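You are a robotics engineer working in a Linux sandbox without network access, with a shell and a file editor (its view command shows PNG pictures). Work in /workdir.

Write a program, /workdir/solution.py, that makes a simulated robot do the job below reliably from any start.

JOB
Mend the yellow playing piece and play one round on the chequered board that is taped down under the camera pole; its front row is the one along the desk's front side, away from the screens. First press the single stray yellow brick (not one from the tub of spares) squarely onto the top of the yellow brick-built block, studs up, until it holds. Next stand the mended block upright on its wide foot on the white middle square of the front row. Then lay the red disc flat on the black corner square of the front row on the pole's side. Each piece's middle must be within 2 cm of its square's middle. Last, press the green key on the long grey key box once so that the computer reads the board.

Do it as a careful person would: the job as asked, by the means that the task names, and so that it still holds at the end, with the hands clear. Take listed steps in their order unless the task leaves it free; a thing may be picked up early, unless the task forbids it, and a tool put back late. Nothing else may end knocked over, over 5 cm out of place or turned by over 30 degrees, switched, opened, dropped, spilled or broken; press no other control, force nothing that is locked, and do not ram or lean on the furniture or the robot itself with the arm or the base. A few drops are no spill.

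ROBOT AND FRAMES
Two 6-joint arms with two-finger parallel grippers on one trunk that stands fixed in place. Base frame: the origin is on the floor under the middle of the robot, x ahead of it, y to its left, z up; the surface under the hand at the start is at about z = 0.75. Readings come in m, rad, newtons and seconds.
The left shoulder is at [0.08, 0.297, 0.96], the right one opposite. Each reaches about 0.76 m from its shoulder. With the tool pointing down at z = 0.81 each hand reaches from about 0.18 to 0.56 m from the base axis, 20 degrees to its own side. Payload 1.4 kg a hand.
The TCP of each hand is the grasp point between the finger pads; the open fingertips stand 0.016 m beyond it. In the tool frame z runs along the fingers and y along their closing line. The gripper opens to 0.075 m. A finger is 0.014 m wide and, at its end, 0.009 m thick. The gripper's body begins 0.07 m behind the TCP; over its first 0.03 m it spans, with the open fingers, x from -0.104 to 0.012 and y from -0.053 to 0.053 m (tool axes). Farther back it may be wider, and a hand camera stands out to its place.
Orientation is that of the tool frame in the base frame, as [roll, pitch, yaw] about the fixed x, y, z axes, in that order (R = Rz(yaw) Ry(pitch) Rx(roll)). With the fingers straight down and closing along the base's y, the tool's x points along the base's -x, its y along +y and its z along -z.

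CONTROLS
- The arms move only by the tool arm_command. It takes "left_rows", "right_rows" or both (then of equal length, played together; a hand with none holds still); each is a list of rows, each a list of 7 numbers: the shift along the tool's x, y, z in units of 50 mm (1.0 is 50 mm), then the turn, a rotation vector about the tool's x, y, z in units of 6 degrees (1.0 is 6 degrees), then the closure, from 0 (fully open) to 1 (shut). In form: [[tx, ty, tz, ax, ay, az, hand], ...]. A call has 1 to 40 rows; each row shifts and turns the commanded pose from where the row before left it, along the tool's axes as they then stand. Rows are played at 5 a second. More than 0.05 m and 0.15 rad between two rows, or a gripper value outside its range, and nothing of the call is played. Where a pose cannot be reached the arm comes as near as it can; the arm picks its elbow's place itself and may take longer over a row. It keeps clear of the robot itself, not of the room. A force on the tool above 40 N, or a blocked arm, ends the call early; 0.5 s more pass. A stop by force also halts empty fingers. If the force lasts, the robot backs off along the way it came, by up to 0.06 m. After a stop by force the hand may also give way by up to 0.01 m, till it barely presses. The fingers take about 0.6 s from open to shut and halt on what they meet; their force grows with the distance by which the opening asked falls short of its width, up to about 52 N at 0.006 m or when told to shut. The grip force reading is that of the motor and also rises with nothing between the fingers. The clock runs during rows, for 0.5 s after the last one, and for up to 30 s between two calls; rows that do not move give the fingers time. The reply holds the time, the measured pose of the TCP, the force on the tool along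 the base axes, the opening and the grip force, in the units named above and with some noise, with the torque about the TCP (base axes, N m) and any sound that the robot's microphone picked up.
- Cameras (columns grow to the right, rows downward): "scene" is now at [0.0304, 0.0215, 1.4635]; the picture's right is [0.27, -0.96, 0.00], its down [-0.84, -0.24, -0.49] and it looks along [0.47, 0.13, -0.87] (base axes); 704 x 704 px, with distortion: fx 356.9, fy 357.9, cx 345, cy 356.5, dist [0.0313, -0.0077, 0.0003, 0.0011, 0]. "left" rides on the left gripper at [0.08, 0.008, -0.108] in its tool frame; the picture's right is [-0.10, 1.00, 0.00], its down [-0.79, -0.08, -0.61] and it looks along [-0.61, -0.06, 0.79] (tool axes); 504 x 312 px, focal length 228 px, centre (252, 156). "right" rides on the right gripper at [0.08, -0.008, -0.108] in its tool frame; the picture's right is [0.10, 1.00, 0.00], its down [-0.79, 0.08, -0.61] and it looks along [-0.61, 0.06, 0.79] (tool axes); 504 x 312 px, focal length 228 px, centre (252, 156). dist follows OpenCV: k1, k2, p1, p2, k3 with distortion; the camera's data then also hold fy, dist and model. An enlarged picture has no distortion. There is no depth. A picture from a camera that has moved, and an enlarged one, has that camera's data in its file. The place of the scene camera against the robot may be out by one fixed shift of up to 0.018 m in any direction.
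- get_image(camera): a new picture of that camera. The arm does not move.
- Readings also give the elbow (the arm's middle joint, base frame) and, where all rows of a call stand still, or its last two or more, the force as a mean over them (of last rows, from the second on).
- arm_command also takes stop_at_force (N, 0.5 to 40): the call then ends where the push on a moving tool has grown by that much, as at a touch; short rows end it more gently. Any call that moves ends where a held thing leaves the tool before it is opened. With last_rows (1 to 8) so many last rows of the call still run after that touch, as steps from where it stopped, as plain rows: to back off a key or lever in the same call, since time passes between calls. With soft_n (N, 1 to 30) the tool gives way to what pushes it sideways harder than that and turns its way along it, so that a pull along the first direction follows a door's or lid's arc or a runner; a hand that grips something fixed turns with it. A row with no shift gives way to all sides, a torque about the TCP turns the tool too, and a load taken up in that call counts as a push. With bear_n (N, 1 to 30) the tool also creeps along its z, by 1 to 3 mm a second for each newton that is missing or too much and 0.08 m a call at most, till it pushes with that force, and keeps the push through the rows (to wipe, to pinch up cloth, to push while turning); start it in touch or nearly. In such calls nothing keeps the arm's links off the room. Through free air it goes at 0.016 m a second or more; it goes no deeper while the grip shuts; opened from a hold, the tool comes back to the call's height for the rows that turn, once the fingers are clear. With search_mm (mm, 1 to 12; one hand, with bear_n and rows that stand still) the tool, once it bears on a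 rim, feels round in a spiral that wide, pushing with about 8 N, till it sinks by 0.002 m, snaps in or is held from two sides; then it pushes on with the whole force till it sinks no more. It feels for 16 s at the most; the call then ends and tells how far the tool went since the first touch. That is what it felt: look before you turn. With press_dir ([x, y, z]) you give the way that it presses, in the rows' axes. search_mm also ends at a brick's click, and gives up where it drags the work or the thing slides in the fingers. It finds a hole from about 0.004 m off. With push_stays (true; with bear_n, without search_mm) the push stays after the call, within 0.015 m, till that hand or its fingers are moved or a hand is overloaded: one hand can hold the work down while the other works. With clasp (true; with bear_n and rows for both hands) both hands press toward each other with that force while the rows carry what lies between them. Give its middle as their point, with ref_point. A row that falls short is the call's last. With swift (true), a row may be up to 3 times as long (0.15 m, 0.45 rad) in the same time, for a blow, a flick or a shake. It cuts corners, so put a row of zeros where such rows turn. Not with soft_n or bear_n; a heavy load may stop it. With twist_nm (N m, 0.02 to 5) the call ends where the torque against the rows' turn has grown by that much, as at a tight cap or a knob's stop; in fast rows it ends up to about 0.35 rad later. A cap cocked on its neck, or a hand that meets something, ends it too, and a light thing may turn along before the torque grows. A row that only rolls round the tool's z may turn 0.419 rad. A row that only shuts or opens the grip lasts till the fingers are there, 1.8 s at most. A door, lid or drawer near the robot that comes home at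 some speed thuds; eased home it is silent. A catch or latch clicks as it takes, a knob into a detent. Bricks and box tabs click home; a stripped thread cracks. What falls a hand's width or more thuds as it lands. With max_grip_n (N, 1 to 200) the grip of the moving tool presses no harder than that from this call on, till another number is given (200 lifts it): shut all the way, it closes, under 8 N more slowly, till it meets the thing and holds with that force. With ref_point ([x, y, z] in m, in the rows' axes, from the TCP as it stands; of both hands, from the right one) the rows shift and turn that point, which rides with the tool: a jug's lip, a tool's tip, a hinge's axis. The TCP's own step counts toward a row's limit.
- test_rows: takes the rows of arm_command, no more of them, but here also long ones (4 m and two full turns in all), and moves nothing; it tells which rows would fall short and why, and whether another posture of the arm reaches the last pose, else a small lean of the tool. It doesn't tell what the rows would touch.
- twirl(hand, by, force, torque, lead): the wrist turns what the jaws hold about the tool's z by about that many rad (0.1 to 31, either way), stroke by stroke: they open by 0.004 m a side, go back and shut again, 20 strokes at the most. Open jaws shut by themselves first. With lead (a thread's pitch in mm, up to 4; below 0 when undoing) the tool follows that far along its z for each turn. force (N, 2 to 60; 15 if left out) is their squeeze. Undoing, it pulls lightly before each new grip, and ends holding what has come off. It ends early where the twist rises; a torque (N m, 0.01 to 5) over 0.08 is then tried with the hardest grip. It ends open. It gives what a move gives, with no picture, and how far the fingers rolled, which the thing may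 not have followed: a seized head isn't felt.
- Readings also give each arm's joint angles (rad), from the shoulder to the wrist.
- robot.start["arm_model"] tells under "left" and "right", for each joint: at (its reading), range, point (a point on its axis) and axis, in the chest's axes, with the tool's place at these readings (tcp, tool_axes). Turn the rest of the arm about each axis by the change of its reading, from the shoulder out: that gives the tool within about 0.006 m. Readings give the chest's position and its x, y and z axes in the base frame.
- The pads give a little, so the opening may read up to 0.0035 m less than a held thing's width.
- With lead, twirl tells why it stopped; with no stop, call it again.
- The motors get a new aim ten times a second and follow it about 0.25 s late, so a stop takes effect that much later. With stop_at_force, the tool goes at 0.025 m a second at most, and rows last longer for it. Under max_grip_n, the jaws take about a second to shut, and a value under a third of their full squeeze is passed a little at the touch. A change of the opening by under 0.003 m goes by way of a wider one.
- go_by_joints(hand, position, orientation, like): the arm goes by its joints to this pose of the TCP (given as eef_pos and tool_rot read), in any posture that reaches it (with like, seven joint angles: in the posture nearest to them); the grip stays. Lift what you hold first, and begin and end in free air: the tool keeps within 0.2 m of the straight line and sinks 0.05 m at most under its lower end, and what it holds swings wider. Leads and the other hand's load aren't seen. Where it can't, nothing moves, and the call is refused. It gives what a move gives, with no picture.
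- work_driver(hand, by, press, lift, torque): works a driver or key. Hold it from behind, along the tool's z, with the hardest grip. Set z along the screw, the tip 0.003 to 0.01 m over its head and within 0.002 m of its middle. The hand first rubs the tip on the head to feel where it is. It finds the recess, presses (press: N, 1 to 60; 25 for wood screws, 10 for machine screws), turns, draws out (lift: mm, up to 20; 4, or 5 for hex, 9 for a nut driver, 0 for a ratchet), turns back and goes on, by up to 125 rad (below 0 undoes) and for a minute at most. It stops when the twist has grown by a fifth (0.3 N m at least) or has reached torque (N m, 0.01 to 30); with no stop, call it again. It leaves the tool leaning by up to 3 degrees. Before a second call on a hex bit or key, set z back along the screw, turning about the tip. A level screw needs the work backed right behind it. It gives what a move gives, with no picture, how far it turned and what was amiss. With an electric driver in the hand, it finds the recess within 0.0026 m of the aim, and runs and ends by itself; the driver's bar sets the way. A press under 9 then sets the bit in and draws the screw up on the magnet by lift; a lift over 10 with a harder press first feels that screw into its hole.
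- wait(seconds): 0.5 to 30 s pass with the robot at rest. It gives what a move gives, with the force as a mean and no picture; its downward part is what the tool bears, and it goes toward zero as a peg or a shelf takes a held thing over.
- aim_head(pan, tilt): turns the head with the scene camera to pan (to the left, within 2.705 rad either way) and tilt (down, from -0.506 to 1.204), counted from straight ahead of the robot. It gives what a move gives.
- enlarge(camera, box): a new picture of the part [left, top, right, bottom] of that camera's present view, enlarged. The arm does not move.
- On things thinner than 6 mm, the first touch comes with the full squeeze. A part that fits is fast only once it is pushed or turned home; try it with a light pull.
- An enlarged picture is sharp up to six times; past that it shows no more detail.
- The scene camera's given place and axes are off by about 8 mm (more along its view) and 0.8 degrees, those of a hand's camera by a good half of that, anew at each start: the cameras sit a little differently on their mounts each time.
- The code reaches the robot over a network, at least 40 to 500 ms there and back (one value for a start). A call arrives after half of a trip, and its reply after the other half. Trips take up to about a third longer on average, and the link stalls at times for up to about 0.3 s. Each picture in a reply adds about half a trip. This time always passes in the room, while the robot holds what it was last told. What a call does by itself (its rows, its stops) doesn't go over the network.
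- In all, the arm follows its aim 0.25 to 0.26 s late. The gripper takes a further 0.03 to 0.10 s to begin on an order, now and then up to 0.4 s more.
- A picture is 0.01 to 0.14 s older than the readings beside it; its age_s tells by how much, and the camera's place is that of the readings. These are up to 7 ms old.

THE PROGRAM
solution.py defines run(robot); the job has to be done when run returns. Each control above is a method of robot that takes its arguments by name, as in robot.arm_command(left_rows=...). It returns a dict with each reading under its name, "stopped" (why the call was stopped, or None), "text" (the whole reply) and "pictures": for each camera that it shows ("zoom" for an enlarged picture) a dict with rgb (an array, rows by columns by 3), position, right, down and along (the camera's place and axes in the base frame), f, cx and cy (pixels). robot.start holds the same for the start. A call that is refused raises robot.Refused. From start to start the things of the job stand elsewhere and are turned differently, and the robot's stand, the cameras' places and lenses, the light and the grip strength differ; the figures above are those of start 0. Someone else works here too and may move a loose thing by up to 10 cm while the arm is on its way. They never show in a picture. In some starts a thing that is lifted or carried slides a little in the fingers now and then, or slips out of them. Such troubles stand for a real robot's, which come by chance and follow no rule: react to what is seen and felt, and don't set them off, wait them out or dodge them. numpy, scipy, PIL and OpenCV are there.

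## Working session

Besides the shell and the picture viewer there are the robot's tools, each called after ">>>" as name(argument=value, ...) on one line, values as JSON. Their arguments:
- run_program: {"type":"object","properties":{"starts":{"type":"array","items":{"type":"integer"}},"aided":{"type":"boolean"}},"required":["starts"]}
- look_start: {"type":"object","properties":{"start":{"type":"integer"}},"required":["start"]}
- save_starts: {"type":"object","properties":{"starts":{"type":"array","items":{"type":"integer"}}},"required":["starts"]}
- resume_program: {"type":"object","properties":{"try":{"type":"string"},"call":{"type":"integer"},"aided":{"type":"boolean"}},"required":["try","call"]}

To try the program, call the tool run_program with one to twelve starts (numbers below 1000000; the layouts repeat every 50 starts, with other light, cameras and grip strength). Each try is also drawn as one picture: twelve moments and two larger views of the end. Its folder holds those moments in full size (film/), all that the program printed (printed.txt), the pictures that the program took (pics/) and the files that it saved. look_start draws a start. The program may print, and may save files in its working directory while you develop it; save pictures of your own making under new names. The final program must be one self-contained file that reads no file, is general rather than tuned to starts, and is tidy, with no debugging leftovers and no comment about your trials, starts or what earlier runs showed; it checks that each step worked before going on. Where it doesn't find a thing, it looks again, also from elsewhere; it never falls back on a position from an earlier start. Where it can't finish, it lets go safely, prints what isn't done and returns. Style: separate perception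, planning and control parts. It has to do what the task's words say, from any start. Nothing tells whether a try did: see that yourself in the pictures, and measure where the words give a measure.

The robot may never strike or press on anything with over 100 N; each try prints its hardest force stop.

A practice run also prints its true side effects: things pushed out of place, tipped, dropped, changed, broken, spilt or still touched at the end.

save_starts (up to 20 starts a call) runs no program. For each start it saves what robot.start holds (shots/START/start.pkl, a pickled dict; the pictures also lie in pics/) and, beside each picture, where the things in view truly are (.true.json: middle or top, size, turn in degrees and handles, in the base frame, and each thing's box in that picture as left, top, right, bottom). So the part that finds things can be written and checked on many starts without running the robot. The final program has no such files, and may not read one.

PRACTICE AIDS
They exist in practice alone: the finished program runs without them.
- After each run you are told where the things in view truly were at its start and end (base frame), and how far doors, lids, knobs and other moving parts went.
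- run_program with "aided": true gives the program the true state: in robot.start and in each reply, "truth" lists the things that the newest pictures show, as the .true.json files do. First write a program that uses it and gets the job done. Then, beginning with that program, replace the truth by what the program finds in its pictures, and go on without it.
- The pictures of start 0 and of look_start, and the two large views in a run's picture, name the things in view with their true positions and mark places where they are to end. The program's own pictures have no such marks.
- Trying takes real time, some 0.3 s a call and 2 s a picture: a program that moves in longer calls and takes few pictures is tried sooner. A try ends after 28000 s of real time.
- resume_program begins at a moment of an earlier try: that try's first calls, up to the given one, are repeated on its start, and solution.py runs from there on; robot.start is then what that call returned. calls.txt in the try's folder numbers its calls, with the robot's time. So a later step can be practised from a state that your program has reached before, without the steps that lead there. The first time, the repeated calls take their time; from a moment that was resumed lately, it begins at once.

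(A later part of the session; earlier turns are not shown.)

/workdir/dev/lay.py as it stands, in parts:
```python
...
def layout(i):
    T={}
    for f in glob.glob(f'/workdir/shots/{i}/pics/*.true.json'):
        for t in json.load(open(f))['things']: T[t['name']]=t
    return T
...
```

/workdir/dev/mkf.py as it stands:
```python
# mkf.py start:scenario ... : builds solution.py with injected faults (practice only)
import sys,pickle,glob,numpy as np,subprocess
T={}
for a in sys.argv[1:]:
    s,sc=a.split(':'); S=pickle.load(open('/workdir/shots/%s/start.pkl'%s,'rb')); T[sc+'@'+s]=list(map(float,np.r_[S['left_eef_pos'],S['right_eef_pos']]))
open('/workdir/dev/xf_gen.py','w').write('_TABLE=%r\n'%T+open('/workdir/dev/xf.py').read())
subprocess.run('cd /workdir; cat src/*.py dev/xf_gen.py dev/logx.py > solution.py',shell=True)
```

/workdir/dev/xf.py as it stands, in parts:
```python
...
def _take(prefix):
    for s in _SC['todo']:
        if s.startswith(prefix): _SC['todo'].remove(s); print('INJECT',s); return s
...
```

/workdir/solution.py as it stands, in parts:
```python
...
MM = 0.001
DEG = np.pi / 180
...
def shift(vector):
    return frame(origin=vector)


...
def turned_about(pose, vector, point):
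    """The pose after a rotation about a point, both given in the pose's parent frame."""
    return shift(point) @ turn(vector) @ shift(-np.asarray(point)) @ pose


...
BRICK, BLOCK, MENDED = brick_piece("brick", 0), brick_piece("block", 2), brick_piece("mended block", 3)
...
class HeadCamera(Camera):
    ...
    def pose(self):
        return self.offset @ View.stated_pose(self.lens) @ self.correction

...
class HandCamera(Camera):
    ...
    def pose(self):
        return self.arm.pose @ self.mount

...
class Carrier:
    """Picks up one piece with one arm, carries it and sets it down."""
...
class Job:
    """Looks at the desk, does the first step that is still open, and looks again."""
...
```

```bash
cd /workdir; cat src/d_find.py
```

```text
# ======================================================================================
# Perception: finding the things
# ======================================================================================

SEARCH_RADIUS = 0.9                            # around the robot's base
BLIND_STRIP = 0.205                            # nearer than this, the robot's foot hides things from the head
LOOSE_GAP = 1.25 * MM                          # under a brick that lies on the studs without being pressed home


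def is_taped(view, board):
    """Whether strips of tape stick out beside the paper's corners."""
    ends = np.array([[[*(corner[:2] * (PAPER + offset * MM)), 0] for offset in (np.r_[4, -7], np.r_[-7, 4])]
                     for corner in CORNERS[::2]])
    grey = cv2.GaussianBlur(view.rgb.mean(2).astype(np.float32), (0, 0), 1)
    white = np.median(view.values_at(grey, apply(board, PATTERN_POINTS[PATTERN_WHITE > 0])))
    return (view.values_at(grey, apply(board, ends)).min(1) > 0.45 * white).sum() >= 2


def find_taped_board(camera):
    """The taped board's pose, but for quarter turns, or None."""
    grid = np.arange(-SEARCH_RADIUS, SEARCH_RADIUS, 14 * MM)
    spots = np.array([(x, y, BOARD_LEVEL) for x in grid for y in grid if x > 0.1 and np.hypot(x, y) < SEARCH_RADIUS])
    poses = np.concatenate([[turn(Z * yaw)] * len(spots) for yaw in np.arange(6) * 15 * DEG])
    poses[:, :3, 3] = np.tile(spots, (6, 1))
    scores = pattern_scores(camera.look(), poses)
    while scores.max() > 0.4:
        guess = poses[scores.argmax()]
        scores[np.linalg.norm(poses[:, :3, 3] - guess[:3, 3], axis=1) < 0.12] = 0
        view = camera.look(guess[:3, 3], 0.32)
        board = fit_board(view, guess, (15 * MM, 20 * MM))
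        if board is not None and is_taped(view, board):
            return board
    return None


def find_green_key(camera):
    """The pose of the row of keys that begins with a green one, or None."""
    fits = [(KEY_MERIT, None)]
    for spot in colour_spots(camera.look(), "green", Z * (KEY_BOX_LEVEL + KEY_HEIGHT)):
        if np.hypot(*spot[:2]) < SEARCH_RADIUS:
            view = camera.look(spot, 0.2)
            guesses = [shift(spot - Z * KEY_HEIGHT) @ turn(Z * yaw) for yaw in np.arange(0, 360, 3) * DEG]
            fits.append(EdgeFitter(view).search(KEYS, guesses, 6 * MM))
    return max(fits, key=lambda fit: fit[0])[1]


def facing_front(board, keys):
    """The board turned so that its rows run along the desk, like the keys, and row -1 is in front."""
    back = np.cross(Z, keys[:3, 0])
    back *= np.sign(back @ board[:3, 3])
    return max((board @ turn(Z * quarter * np.pi / 2) for quarter in range(4)), key=lambda pose: pose[:3, 0] @ back)


def find_pole(view, board):
    """The foot of the dark upright pole beside the board, in the board's frame, or None."""
    feet = np.r_[np.arange(-0.2, -0.11, 2 * MM), np.arange(0.11, 0.2, 2 * MM)][:, None] * Y
    axes = apply(board, feet)[:, None] + np.linspace(0.04, 0.36, 60)[:, None] * Z
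    across = unit(np.cross(axes - view.origin, Z))
    light = np.log(view.rgb.mean(2).astype(np.float32) + 10)
    left, core_left, core, core_right, right = (view.values_at(light, axes + across * offset * MM)
                                                for offset in (-17, -6, 0, 6, 17))
    ridge = np.clip(np.minimum(left, right) - np.median([core_left, core, core_right], 0), -0.3, 0.5).mean(1)
    return feet[ridge.argmax()] if ridge.max() > 0.2 else None


def is_on_board(spots, board):
    return (abs(apply(inverse(board), spots)[..., :2]) < PAPER + 20 * MM).all(-1)


def gap_to_mat(spots, board):
    """How far the nearest of some spots is in front of the mat, whose edge can prop a piece up on one side."""
    return -apply(inverse(board), spots)[..., 0].max() - MAT_FRONT


def put_on_desk(view, piece, pose, board, lift=0.0):
    """The pose moved along the line of sight until the piece rests on the desk or the board, or so much higher."""
    middle = apply(pose, piece.middle)
    level = (BOARD_LEVEL if is_on_board(middle, board) else DESK_LEVEL) + lift
    sight = middle - view.origin
    return shift(sight * (level - piece.bottom(pose)) / sight[2]) @ pose


def lies_alone(view, spot, board):
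    """Whether a spot has bare desk or the board around it, not the wall of a tub or a panel."""
    grey = view.rgb.min(2).astype(np.float32)
    black, white = np.percentile(view.values_at(grey, apply(board, PATTERN_POINTS)), [30, 85])
    around = spot + circle(36) * np.arange(8, 76, 2)[:, None, None] * MM
    is_bare = (view.values_at(grey, around) < black + 0.15 * (white - black)) | is_on_board(around, board)
    return is_on_board(spot, board) or is_bare.all(0).mean() > 1 / 3


def in_plain_sight(view, spot, board):
    is_near = np.hypot(*spot[:2]) < SEARCH_RADIUS and apply(inverse(board), spot)[0] < PAPER[0]
    return spot[0] > BLIND_STRIP and is_near and lies_alone(view, spot, board)


def in_blind_strip(view, spot, board):
    return spot[0] < BLIND_STRIP + 40 * MM and level_distance(spot, view.origin) < 0.3


def close_views(camera, whole, colour, board, wanted):
    """Each wanted spot of a colour in a camera's whole view, with an enlarged view of it."""
    for spot in colour_spots(whole, colour, Z * (DESK_LEVEL + 10 * MM)):
        if wanted(whole, spot, board):
            yield spot - Z * 10 * MM, camera.look(spot, 0.12)


def fit_level(view, piece, spot, board, tilt_error):
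    """The pose of a piece that lies level near a spot, or None, and the evidence for it."""
    pose, evidence = fit_piece(view, piece, piece.resting_poses(spot), 30 * MM, tilt_error)
    if pose is None or abs(piece.bottom(pose) - DESK_LEVEL) > 35 * MM:
        return None, 0.0
    return put_on_desk(view, piece, turned_about(pose, -piece.slant(pose), view.origin), board), evidence


def fit_propped(view, piece, spot, board):
    """Like `fit_level`, for bricks that stand with one side on the edge of the mat."""
    if piece is DISC or abs(gap_to_mat(spot, board)) > 25 * MM:
        return None, 0.0
    pose, evidence = fit_piece(view, piece, piece.resting_poses(spot), 30 * MM, 9 * DEG)
    if pose is None or not is_upright(pose):
        return None, 0.0
    pose = put_on_desk(view, piece, pose, board)
    return (pose, evidence) if gap_to_mat(apply(pose, piece.corners), board) < 0 else (None, 0.0)


def find_pieces(camera, board, wanted):
    """Every way, as evidence, piece and pose, in which a loose piece fits a spot in view that is wanted."""
    whole, fits = camera.look(), []
    for colour, pieces in (("yellow", (BRICK, BLOCK, MENDED)), ("red", (DISC,))):
        for (spot, view), piece in itertools.product(close_views(camera, whole, colour, board, wanted), pieces):
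            ways = fit_level(view, piece, spot, board, camera.tilt_error), fit_propped(view, piece, spot, board)
            fits += [(evidence, piece, pose) for pose, evidence in ways
                     if pose is not None and view.shows(apply(pose, piece.corners))]
    return fits


def find_heap(camera, board, wanted):
    """Like `find_pieces`, for a brick that lies on the block or against it.
    One of the two is fitted leniently, and the other has to explain the rest of their patch."""
    fits = []
    for spot, view in close_views(camera, camera.look(), "yellow", board, wanted):
        for first, second in itertools.permutations((BRICK, BLOCK)):
            pair = {first: fit_piece(view, first, first.resting_poses(spot), 30 * MM, merit=0.3)}
            if pair[first][0] is None:
                continue
            rest = view.without(first.placed(pair[first][0]))
            pair[second] = fit_piece(rest, second, second.resting_poses(spot), 30 * MM, merit=0.55)
            if pair[second][0] is None:
                continue
            brick, block = pair[BRICK][0], pair[BLOCK][0]
            is_on_top = BRICK.bottom(brick) > BLOCK.bottom(block) + 15 * MM
            lifts = {BRICK: is_on_top * (BLOCK.top(block) - BLOCK.bottom(block)), BLOCK: 0}
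            fits += [(evidence, piece, put_on_desk(view, piece, pose, board, lifts[piece]))
                     for piece, (pose, evidence) in pair.items()]
    return fits


def explain_fits(fits, priors):
    """The poses of the set of pieces that explains the fits best, or None if one of that set is missing.

    `priors` gives for each possible set the evidence that it has to begin with.
    """
    explanations = []
    for pieces, total in priors.items():
        found = {}
        for evidence, piece, pose in sorted(fits, key=lambda fit: -fit[0]):
            alike = [apply(found[other], other.middle) for other in found if other.colour == piece.colour]
            is_apart = all(np.linalg.norm(apply(pose, piece.middle) - middle) > 19 * MM for middle in alike)
            if piece in pieces and piece not in found and is_apart:
                found[piece], total = pose, total + evidence
        explanations.append((total, found if len(found) == len(pieces) else None))
    return max(explanations, key=lambda explanation: explanation[0])[1]


def spots_near(view, colour, point):
    """The patches of a colour near a point whose height is known better than its place, the nearest first."""
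    weights = np.array([1, 1, 4])
    remoteness = lambda spot: np.linalg.norm((spot - point) * weights)
    return sorted((spot for spot in colour_spots(view, colour, point, weights) if remoteness(spot) < 80 * MM),
                  key=remoteness)


def sight_piece(camera, piece, expected, hidden=()):
    """A piece's pose as a hand camera sees it within some centimetres of a rough pose, or None."""
    middle = apply(expected, piece.middle)
    for spot in spots_near(camera.look(hidden=hidden), piece.colour, middle):
        view = camera.look(spot, 0.1, hidden)
        guesses = [shift(spot - middle + unit(spot - view.origin) * depth) @ turned_about(expected, Z * yaw, middle)
                   for yaw in steps_within(min(20 * DEG, piece.symmetry), 10 * DEG)
                   for depth in steps_within(32 * MM, 8 * MM)]
        pose, _ = fit_piece(view, piece, guesses, 20 * MM, tilt=4 * DEG, depth=5 * MM)
        if pose is not None:
            return pose
    return None


def shows_tilt(piece, pose, eye):
    """A disc seen square on, like bricks whose tops are seen edge on, looks much the same when tilted a little."""
    steepness = unit(eye - apply(pose, Z * piece.height)) @ pose[:3, 2]
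    if piece is DISC:
        return steepness < np.cos(16 * DEG)
    return steepness > np.sin(16 * DEG) or not is_upright(pose)


def track_piece(camera, piece, guesses, hidden=()):
    """A piece's pose as a hand camera sees it close to one of the guesses or else farther off, or None."""
    middles = apply(np.array(guesses), [piece.middle])[:, 0]
    view = camera.look(middles.mean(0), piece.span + 8 * MM + np.ptp(middles[:, 2]) / 2, hidden)
    tilt = 3 * DEG if shows_tilt(piece, guesses[0], view.origin) else 0
    fits = [fit_piece(view, piece, [guess], 8 * MM, tilt, depth=4 * MM) for guess in guesses]
    pose, _ = max(fits, key=lambda fit: fit[1])
    return sight_piece(camera, piece, guesses[0], hidden) if pose is None else pose


def squared(piece, hold, axis):
    """A hold as it is when the pads lie flat on the piece."""
    line = hold[:3, :3] @ axis
    return turned_about(hold, np.cross(line, Y * np.sign(line[1])), apply(hold, piece.middle))


def gauge_hold(camera, tool, piece, grasp):
    """How a piece sits in the fingers, as its pose in the tool frame, or None if it is not seen there."""
    is_askew = lambda hold: piece is not DISC and abs(hold[1, :3] @ grasp.axis) < np.cos(7 * DEG)
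    holds = [squared(piece, grasp.hold, grasp.axis)] + [grasp.hold] * int(is_askew(grasp.hold))
    near, far = ([tool @ turned_about(hold, Y * angle, Z * 10 * MM) for hold in holds for angle in angles]
                 for angles in (steps_within(6 * DEG, 3 * DEG), steps_within(48 * DEG, 6 * DEG)))
    view = camera.look(apply(tool @ grasp.hold, piece.middle), piece.span + 14 * MM)
    edges = EdgeFitter(view)
    fits = [edges.search(piece, near, 3 * MM)]
    if not shows_tilt(piece, tool @ grasp.hold, view.origin):
        score, pose = EdgeFitter(view, may_tilt=False).search(piece, [tool @ holds[0]], 3 * MM)
        fits.append((score + 0.08, pose))
    if max(score for score, _ in fits) < 0.7:
        slid, _ = fit_piece(view, piece, far, 14 * MM, tilt=3 * DEG, depth=4 * MM)
        fits += [] if slid is None else [(edges.score(piece, slid) - 0.04, slid)]
    for score, pose in sorted(fits, key=lambda fit: -fit[0]):
        hold = inverse(tool) @ pose
        if score > HELD_MERIT and abs(apply(hold, piece.middle)[1]) < 4 * MM:
            return hold if is_askew(hold) and is_askew(grasp.hold) else squared(piece, hold, grasp.axis)
    return None


def gauge_seat(camera, brick, block, seat):
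    """The block's pose and how far off its seat the brick is that rests on it, or None.

    Depth is the least sure part of a fit, so it is taken from the fact that the two touch.
    """
    view = camera.look(apply(block, MENDED.middle), MENDED.span + 8 * MM)
    score, brick = EdgeFitter(view).search(BRICK, [brick], 2 * MM)
    block, _ = fit_piece(view.without(BRICK.placed(brick)), BLOCK, [block], 8 * MM, tilt=3 * DEG, depth=4 * MM)
    if block is None or score < HELD_MERIT:
        return None
    placed, eye = inverse(block @ seat) @ brick, apply(inverse(block @ seat), view.origin)
    depth_error = eye * (placed[2, 3] - LOOSE_GAP) / eye[2]
    return block @ seat @ shift(depth_error) @ inverse(seat), difference(shift(-depth_error) @ placed, np.eye(4))


def sight_keys(camera, expected):
    """The pose of the row of keys as a hand camera sees it near a rough pose, or None."""
    cap = apply(expected, Z * KEY_HEIGHT)
    for spot in spots_near(camera.look(), "green", cap):
        view = camera.look(spot + expected[:3, 0] * KEY_PITCH / 2, 0.12)
        guesses = poses_around(KEYS, shift(spot - cap) @ expected, view.origin, 4 * DEG, 6 * DEG, 24 * MM)
        merit, keys = EdgeFitter(view).search(KEYS, guesses, 5 * MM)
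        if merit > KEY_MERIT:
            return keys
    return None
```

```bash
cd /workdir; cat src/c_fit.py
```

```text
# ======================================================================================
# Perception: fitting shapes to pictures
# ======================================================================================

PIECE_MERIT, HELD_MERIT, BOARD_MERIT, KEY_MERIT = 0.45, 0.5, 0.5, 0.62      # a true fit scores more than this


class View:
    """A picture with the pose of its camera and the solids that are known to block its sight."""

    def __init__(self, picture, pose, hidden=()):
        self.rgb, self.pose = picture["rgb"], pose
        self.origin = self.pose[:3, 3]
        self.focal = np.array([picture["f"], picture.get("fy") or picture["f"]])
        self.centre = np.array([picture["cx"], picture["cy"]]) - 0.5
        self.size = np.array(self.rgb.shape[1::-1])
        if picture.get("dist") is not None:
            matrix = np.array([[self.focal[0], 0, self.centre[0]], [0, self.focal[1], self.centre[1]], [0, 0, 1]])
            self.rgb = cv2.undistort(self.rgb, matrix, np.array(picture["dist"], float))
        self.open = self._beside(hidden)

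    def _beside(self, solids):
        return np.float32(1) - cv2.dilate(self.outline(solids), np.ones((7, 7), np.uint8))

    def without(self, solids):
        """The view with what some solids cover masked as well."""
        view = copy.copy(self)
        view.open = self.open * self._beside(solids)
        return view

    @staticmethod
    def stated_pose(picture):
        axes = np.array([picture["right"], picture["down"], picture["along"]]).T
        return frame(Rotation.from_matrix(axes).as_matrix(), picture["position"])

    def around(self, point, radius):
        """The part of the view within a radius of a point."""
        part, middle, half = copy.copy(self), self.project(point), radius * self.scale_at(point)
        low = np.clip(middle - half, 0, self.size - 32).astype(int)
        high = np.clip(middle + half, low + 32, self.size).astype(int)
        part.rgb, part.open = (image[low[1]:high[1], low[0]:high[0]] for image in (self.rgb, self.open))
        part.centre, part.size = self.centre - low, high - low
        return part

    def local(self, points):
        return (np.asarray(points) - self.origin) @ self.pose[:3, :3]

    def project(self, points):
        local = self.local(points)
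        return local[..., :2] / np.maximum(local[..., 2:], 1e-3) * self.focal + self.centre

    def rays(self, pixels):
        flat = (np.asarray(pixels, float) - self.centre) / self.focal
        return unit(np.concatenate([flat, np.ones_like(flat[..., :1])], -1) @ self.pose[:3, :3].T)

    def on_rays(self, pixels, point, weights):
        """The spots on the pixels' rays that are nearest to a point, the axes counting as the weights say."""
        rays = self.rays(pixels)
        distances = dot(rays * weights, (point - self.origin) * weights) / (dot(rays * weights, rays * weights) + 1e-9)
        return self.origin + rays * np.maximum(distances, MM)[:, None]

    def values_at(self, image, points):
        return sample(image, self.project(points))

    def shows(self, points):
        """Whether most of the points are in the picture and not hidden."""
        return self.values_at(self.open, points).mean() > 0.7

    def scale_at(self, point):
        """Pixels to the metre at a point."""
        return self.focal[0] / self.local(point)[2]

    def slid(self, shape, pose, pixels):
        """A shape's pose after it has slid over the picture by so many pixels."""
        return shift(self.pose[:3, :2] @ pixels / self.scale_at(apply(pose, shape.middle))) @ pose

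    def outline(self, solids, scale=1.0):
        """The mask of convex solids, each given by its corners."""
        mask = np.zeros((int(self.size[1] * scale), int(self.size[0] * scale)), np.uint8)
        for corners in solids:
            pixels = np.clip((self.project(corners) + 0.5) * scale - 0.5, -2e4, 2e4)
            cv2.fillConvexPoly(mask, cv2.convexHull(np.round(pixels * 16).astype(np.int32)), 1, shift=4)
        return mask

    def edge_normals(self, points, tangents):
        """The pixels of points on edges, and the edges' normals in the picture."""
        pixels = self.project(points)
        along = self.project(points + tangents * 1e-4) - pixels
        return pixels, unit(np.stack([along[..., 1], -along[..., 0]], -1))


def sample(image, pixels):
    """Values of an image between its pixels; zero outside."""
    flat = np.ascontiguousarray(pixels, np.float32).reshape(-1, pixels.shape[-2], 2)
    values = cv2.remap(image, flat, None, cv2.INTER_LINEAR, borderValue=0)
    return values.reshape(pixels.shape[:-1] + image.shape[2:])


class EdgeFitter:
    """Finds the pose at which a shape's edges lie on the edges of one view, tilting it only if allowed."""

    BINS = 8

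    def __init__(self, view, may_tilt=True):
        self.view, self.may_tilt = view, may_tilt
        rgb = view.rgb.astype(np.float32)
        light = rgb[..., :2].mean(2)
        norm = 32 * (cv2.GaussianBlur(light, (0, 0), 5) + 15)
        self.tensor = np.zeros(light.shape + (2,), np.float32)
        for channel in (light, light - rgb[..., 2]):
            smooth = cv2.GaussianBlur(channel, (0, 0), 0.8)
            gx, gy = cv2.Scharr(smooth, cv2.CV_32F, 1, 0) / norm, cv2.Scharr(smooth, cv2.CV_32F, 0, 1) / norm
            self.tensor += np.dstack([gx * gx - gy * gy, 2 * gx * gy])

    @staticmethod
    def _across(tensor, normals):
        nx, ny = normals[..., 0], normals[..., 1]
        return np.sqrt(np.clip(tensor[..., 0] * (nx * nx - ny * ny) + tensor[..., 1] * 2 * nx * ny, 0, None))

    def _profiles(self, pixels, normals, offsets):
        """Edge strength along each point's normal."""
        spots = pixels[:, None] + normals[:, None] * offsets[:, None]
        return self._across(sample(self.tensor, spots), normals[:, None])

    def _edges(self, shape, pose):
        points, tangents = shape.visible_edges(pose, self.view.origin)
        clear = self.view.values_at(self.view.open, apply(pose, points)) > 0.9
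        return points[clear], tangents[clear]

    def _in_picture(self, pose, points, tangents):
        return self.view.edge_normals(apply(pose, points), tangents @ pose[:3, :3].T)

    def score(self, shape, pose):
        """From 0 to 1: how well the picture shows the edges of the shape at this pose."""
        points, tangents = self._edges(shape, pose)
        if len(points) < 40:
            return 0.0
        strength = self._profiles(*self._in_picture(pose, points, tangents), np.array([-0.7, 0, 0.7])).max(1)
        return float((strength / (strength + 0.03)).mean())

    def refine(self, shape, pose, widths=(3, 2, 1.5, 1.5, 1.2, 1.2)):
        """Draws the shape's edges onto the nearest edges of the picture."""
        may_turn = [self.may_tilt, self.may_tilt, shape is not DISC]
        damping = np.diag(np.r_[[1e4] * 3, np.where(may_turn, 30, 1e12)])
        for width in widths:
            points, tangents = self._edges(shape, pose)
            if len(points) < 40:
                break
            pixels, normals = self._in_picture(pose, points, tangents)
            offsets = np.arange(-2.5 * width - 2, 2.5 * width + 2.01, 0.25)
            strength = gaussian_filter1d(self._profiles(pixels, normals, offsets), 3.5, axis=1)
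            peaks = (strength >= np.roll(strength, 1, 1)) & (strength > np.roll(strength, -1, 1))
            peaks[:, [0, -1]] = False
            merit = peaks * strength / (strength + 0.04) * np.exp(-0.5 * (offsets / (1.5 * width)) ** 2)
            targets = pixels + normals * offsets[merit.argmax(1), None]
            for _ in range(4):
                placed = apply(pose, points)
                local = self.view.local(placed)
                miss = ((self.view.project(placed) - targets) * normals).sum(1)
                slope = np.c_[normals, -(normals * local[:, :2]).sum(1) / local[:, 2]] / local[:, 2:]
                slope = slope @ self.view.pose[:3, :3].T * self.view.focal[0]
                jacobian = np.c_[slope, np.cross(placed - pose[:3, 3], slope)]
                weighted = jacobian.T * merit.max(1) / (1 + (miss / (0.6 * width)) ** 2)
                pose = displaced(pose, -np.linalg.solve(weighted @ jacobian + damping, weighted @ miss))
        return pose

    def _response_maps(self):
        """Half-size maps of edge strength, one for each edge direction."""
        maps = []
        for normal in circle(2 * self.BINS)[:self.BINS].astype(np.float32):
            strength = self._across(self.tensor, normal)
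            strength = cv2.GaussianBlur(cv2.dilate(strength / (strength + 0.05), np.ones((3, 3))), (0, 0), 1.2)
            strength = strength[::2, ::2]
            maps.append((strength - 0.7 * cv2.GaussianBlur(strength, (0, 0), 3.5)) * self.view.open[::2, ::2])
        return np.array(maps)

    def search(self, shape, guesses, radius, tries=4):
        """Slides each guess over the picture by up to `radius`; returns the best score and pose."""
        scale = self.view.scale_at(apply(guesses[0], shape.middle))
        reach = int(np.clip(radius * scale / 2, 2, 24))
        maps = np.pad(self._response_maps, [(0, 0), (2 * reach,) * 2, (2 * reach,) * 2])
        windows = np.lib.stride_tricks.sliding_window_view(maps, (2 * reach + 1,) * 2, (1, 2))
        found, seen_at = [], None
        for pose in guesses:
            if seen_at is None or np.trace(seen_at[:3, :3].T @ pose[:3, :3]) < 1 + 2 * np.cos(12 * DEG):
                seen_at = pose
                points, tangents = (a[::2] for a in shape.visible_edges(pose, self.view.origin))
            pixels, normals = self._in_picture(pose, points, tangents)
            bins = np.round(heading(normals.T) / np.pi * self.BINS).astype(int) % self.BINS
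            cells = np.clip(np.round(pixels / 2).astype(int) + reach, 0, np.array(windows.shape[2:0:-1]) - 1)
            response = windows[bins, cells[:, 1], cells[:, 0]].mean(0)
            row, column = np.unravel_index(response.argmax(), response.shape)
            found.append((response.max(), pose, 2 * (np.array([column, row]) - reach)))
        results = []
        for _, pose, slide in sorted(found, key=lambda item: -item[0])[:tries]:
            pose = self.refine(shape, self.view.slid(shape, pose, slide))
            results.append((self.score(shape, pose), pose))
        return max(results, key=lambda item: item[0])


def poses_around(shape, pose, eye, tilt, yaw, depth):
    """Guesses around a pose, within so much tilt, yaw and distance from the eye."""
    middle = apply(pose, shape.middle)
    sight = unit(middle - eye)
    across = unit(np.cross(Z, sight))
    return [shift(sight * d) @ turned_about(pose, a * across + b * np.cross(across, Z) + c * Z, middle)
            for c in steps_within(yaw, 3 * DEG) for a in steps_within(tilt, 3 * DEG)
            for b in steps_within(tilt, 4 * DEG) for d in steps_within(depth, 4 * MM)]


def colour_mask(rgb, colour):
    red, green, blue = np.moveaxis(cv2.GaussianBlur(rgb.astype(np.float32), (0, 0), 0.7), 2, 0)
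    if colour == "yellow":
        least = np.interp(green, [0, 200, 240], [6, 80, 55])       # overexposed yellow is pale
        mask = (green - blue > least) & (green > 0.5 * red) & (green < 1.1 * red)
    elif colour == "red":
        mask = (red - np.maximum(green, blue) > 0.25 * red + 15) & (abs(green - blue) < 0.45 * (red - green))
    else:
        mask = (green - red > 0.3 * green + 5) & (green - blue > 0.2 * green + 3)
    return mask.astype(np.uint8)


def colour_spots(view, colour, point, weights=Z):
    """The places of the patches of a colour that are about as large as a piece, by default on a point's level."""
    mask = cv2.morphologyEx(colour_mask(view.rgb, colour) * (view.open > 0), cv2.MORPH_CLOSE, np.ones((3, 3)))
    _, _, stats, centres = cv2.connectedComponentsWithStats(mask)
    spots = view.on_rays(centres[1:], point, weights)
    sizes = [np.sqrt(area) / view.scale_at(spot) for area, spot in zip(stats[1:, cv2.CC_STAT_AREA], spots)]
    return [spot for spot, size in zip(spots, sizes) if 8 * MM < size < 70 * MM]


class OutlineFitter:
    """Compares a piece's outline with the patches of its colour in one view."""

    RESOLUTION = 1.2 / MM

    def __init__(self, view, colour, spot):
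        self.view, self.scale = view, self.RESOLUTION / view.scale_at(spot)
        size = tuple((view.size * self.scale).astype(int))
        evidence = (colour_mask(view.rgb, colour) - np.float32(0.5)) * view.open
        self.evidence = cv2.resize(evidence, size, interpolation=cv2.INTER_AREA)
        self.open = cv2.resize(view.open, size, interpolation=cv2.INTER_AREA)

    def _template(self, piece, pose):
        """Weights that ask for the colour inside the outline, and for none in a rim around it."""
        inside = self.view.outline(piece.placed(pose), self.scale)
        rim = (cv2.dilate(inside, np.ones((7, 7), np.uint8)) - inside) * self.open
        inside = inside * self.open
        return inside / max(inside.sum(), 50) - rim / max(rim.sum(), 50)

    def score(self, piece, pose):
        """Up to 1: how well the picture shows the piece's outline at this pose."""
        return float((self._template(piece, pose) * self.evidence).sum())

    def slide(self, piece, pose, radius):
        """Slides a pose over the picture by up to `radius`; returns the best score and pose."""
        reach, template = int(radius * self.RESOLUTION), self._template(piece, pose)
        x, y, width, height = cv2.boundingRect((template != 0).astype(np.uint8))
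        if not width:
            return 0.0, pose
        window = np.pad(self.evidence, reach)[y:y + height + 2 * reach, x:x + width + 2 * reach]
        response = cv2.matchTemplate(window, template[y:y + height, x:x + width], cv2.TM_CCORR)
        _, score, _, place = cv2.minMaxLoc(response)
        return score, self.view.slid(piece, pose, (np.array(place) - reach) / self.scale)


def fit_piece(view, piece, guesses, radius, tilt=0.0, depth=0.0, merit=PIECE_MERIT):
    """Finds a piece by its outline among the guesses and then by its edges.

    Returns the pose, or None, and the evidence for it, which grows with the length of edge that fits.
    """
    middle = apply(guesses[0], piece.middle)
    view = view.around(middle, piece.span / 2 + radius + 6 * MM)
    outlines = OutlineFitter(view, piece.colour, middle)
    rough = sorted((outlines.slide(piece, guess, radius) for guess in guesses), key=lambda fit: -fit[0])
    distinct = []
    for score, pose in rough:
        alike = any(np.linalg.norm(difference(pose, other)[3:]) < 25 * DEG for other in distinct)
        if score > max(0.4, rough[0][0] - 0.12) and len(distinct) < 4 and not alike:
            distinct.append(pose)
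    edges, fits = EdgeFitter(view, may_tilt=tilt > 0), [(None, 0.0)]
    for pose in distinct:
        yaw = min(6 * DEG, piece.symmetry)
        score, pose = edges.search(piece, poses_around(piece, pose, view.origin, tilt, yaw, depth), 4 * MM, 3)
        outline, length = outlines.score(piece, pose), len(piece.visible_edges(pose, view.origin)[0])
        if score * outline > merit:
            chance = 0.4 if is_upright(pose) else 0.5          # a fallen piece needs better proof
            fits.append((pose, (score - chance) * length * outline ** 4))
    return max(fits, key=lambda fit: fit[1])


def board_pattern():
    """Points spread over the board and a little beyond it, and whether each is white."""
    along = np.array([-108, -93, -78, -58, -39, -19, 0, 19, 39, 58, 78, 93, 108]) * MM
    points = np.array(list(itertools.product(along, along, [0])))
    square = np.round(points[:, :2] / SQUARE)
    black = (abs(square).max(1) <= 1) & (square.sum(1) % 2 == 0)
    return points, ((abs(points[:, :2]) < PAPER).all(1) & ~black).astype(np.float32)


PATTERN_POINTS, PATTERN_WHITE = board_pattern()


def pattern_scores(view, poses):
    """For each pose of the board, the correlation of its pattern with what the picture shows."""
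    image = np.dstack([cv2.GaussianBlur(view.rgb.min(2).astype(np.float32), (0, 0), 1) / 255, view.open])
    scores = []
    for part in np.array_split(poses, len(poses) // 4000 + 1):
        grey, weight = np.moveaxis(view.values_at(image, apply(part, PATTERN_POINTS)), -1, 0)
        total = weight.sum(1, keepdims=True) + 1e-6
        grey, white = (values - dot(values, weight)[:, None] / total for values in (grey, PATTERN_WHITE))
        spread = np.sqrt((dot(grey ** 2, weight) + 0.003 * total[:, 0]) * dot(white ** 2, weight)) + 1e-6
        scores.append(dot(grey * white, weight) / spread * np.minimum(total[:, 0] / 50, 1))
    return np.concatenate(scores)


def fit_board(view, guess, spreads):
    """The board's pose, or None. It is sought among poses scattered around a guess, by one spread after another."""
    edges, random = EdgeFitter(view), np.random.default_rng(0)
    pivot = guess[:3, 3] + 0.2 * unit(view.origin - guess[:3, 3])
    for spread in spreads:
        pose, scatter = guess, random.normal(size=(6000, 6)) * [1, 1, 0.5, 3, 3, 3] * spread
        scatter[0] = 0
        for share in (1, 0.5, 0.3, 0.15):
            turns = Rotation.from_rotvec(scatter[:, 3:] * share).as_matrix()
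            poses = np.repeat(pose[None], len(scatter), 0)
            poses[:, :3, :3] = turns @ pose[:3, :3]
            poses[:, :3, 3] = pivot + turns @ (pose[:3, 3] - pivot) + scatter[:, :3] * share
            pose = poses[pattern_scores(view, poses).argmax()]
        pose = edges.refine(BOARD, pose, widths=(8, 6, 4, 3, 2, 1.5, 1.2))
        if min(edges.score(BOARD, pose), pattern_scores(view, pose[None])[0]) > BOARD_MERIT:
            return pose
    return None


def calibrate_mount(picture, tool, opening):
    """The hand camera's pose in the tool frame, corrected so that the fingers' edges fit."""
    view = View(picture, inverse(tool) @ View.stated_pose(picture))
    points = np.concatenate([np.linspace(a, b, n) for (a, b), n in zip(FINGER_EDGES, FINGER_EDGE_POINTS)])
    tangents = np.repeat(unit(FINGER_EDGES[:, 1] - FINGER_EDGES[:, 0]), FINGER_EDGE_POINTS, 0)
    points, tangents = (np.r_[a, a * [1, -1, 1]] for a in (points + Y * opening / 2, tangents))
    nx, ny = view.edge_normals(points, tangents)[1].T
    grey = cv2.GaussianBlur(np.log(view.rgb.astype(np.float32).mean(2) + 10), (0, 0), 0.9)
    gradient = np.dstack([cv2.Sobel(grey, cv2.CV_32F, 1, 0), cv2.Sobel(grey, cv2.CV_32F, 0, 1)]) / 8

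    def merit(offsets):
        gx, gy = np.moveaxis(sample(gradient, view.project(points - offsets[:, None])), -1, 0)
        strength = np.clip(abs(gx * nx + gy * ny) - abs(gx * ny - gy * nx), 0, None)
        return (strength / (strength + 0.04)).mean(1)

    sideways, forward = np.arange(-12, 12.1, 0.6), np.arange(-22, 22.1, 1.5)
    grid = np.array(list(itertools.product(sideways, sideways, forward))) @ view.pose[:3, :3].T
    best = grid[np.concatenate([merit(part * MM) for part in np.array_split(grid, 16)]).argmax()]
    simplex = best + np.r_[np.zeros((1, 3)), np.eye(3) / 2]
    result = minimize(lambda offset: -merit(offset[None] * MM)[0], best, method="Nelder-Mead",
                      options=dict(initial_simplex=simplex, xatol=0.02, fatol=1e-4))
    return shift(result.x * MM) @ view.pose
```

```bash
cd /workdir; cat >> dev/xf.py <<'EOF'
def _off(pose,s):
    x,y,a=map(float,s[4:].split(','))
    return shift(np.array([x,y,0])*MM)@turned_about(pose,Z*a*DEG,pose[:3,3])
_wo2=Job.work_on
def work_on(self,piece):
    for p in ([BRICK,BLOCK] if piece is BRICK else [piece]):
        s=p in self.layout.pieces and _take('mv'+p.name[:2])
        if s: self.layout.pieces[p]=_off(self.layout.pieces[p],s)
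    return _wo2(self,piece)
Job.work_on=work_on
_pu=Carrier.pick_up
def pick_up(self,pose,refuge=None):
    s=_take('lt'+self.piece.name[:2])
    return _pu(self,_off(pose,s) if s else pose,refuge)
Carrier.pick_up=pick_up
MOST_STEPS=12
EOF
ls shots | tr '\n' ' '; python3 dev/mkf.py 3:mvbr60,30,40 7:mvbr30,25,0 12:mvbl50,-50,30 15:mvbl25,20,15 20:mvme-30,28,0 22:mvme70,40,60 26:mvdi0,42,0 31:mvdi0,-42,0 35:mvdi-40,10,0 38:ltbr20,10,20 41:ltme15,15,30 44:ltdi20,-15,0; python3 -c "import ast;ast.parse(open('solution.py').read())"
```

```text
0 1 10 11 12 13 14 15 16 17 18 19 2 20 21 22 23 24 25 26 27 28 29 3 30 31 32 33 34 35 36 37 38 39 4 40 41 42 43 44 45 46 47 48 49 5 6 7 8 9 
```

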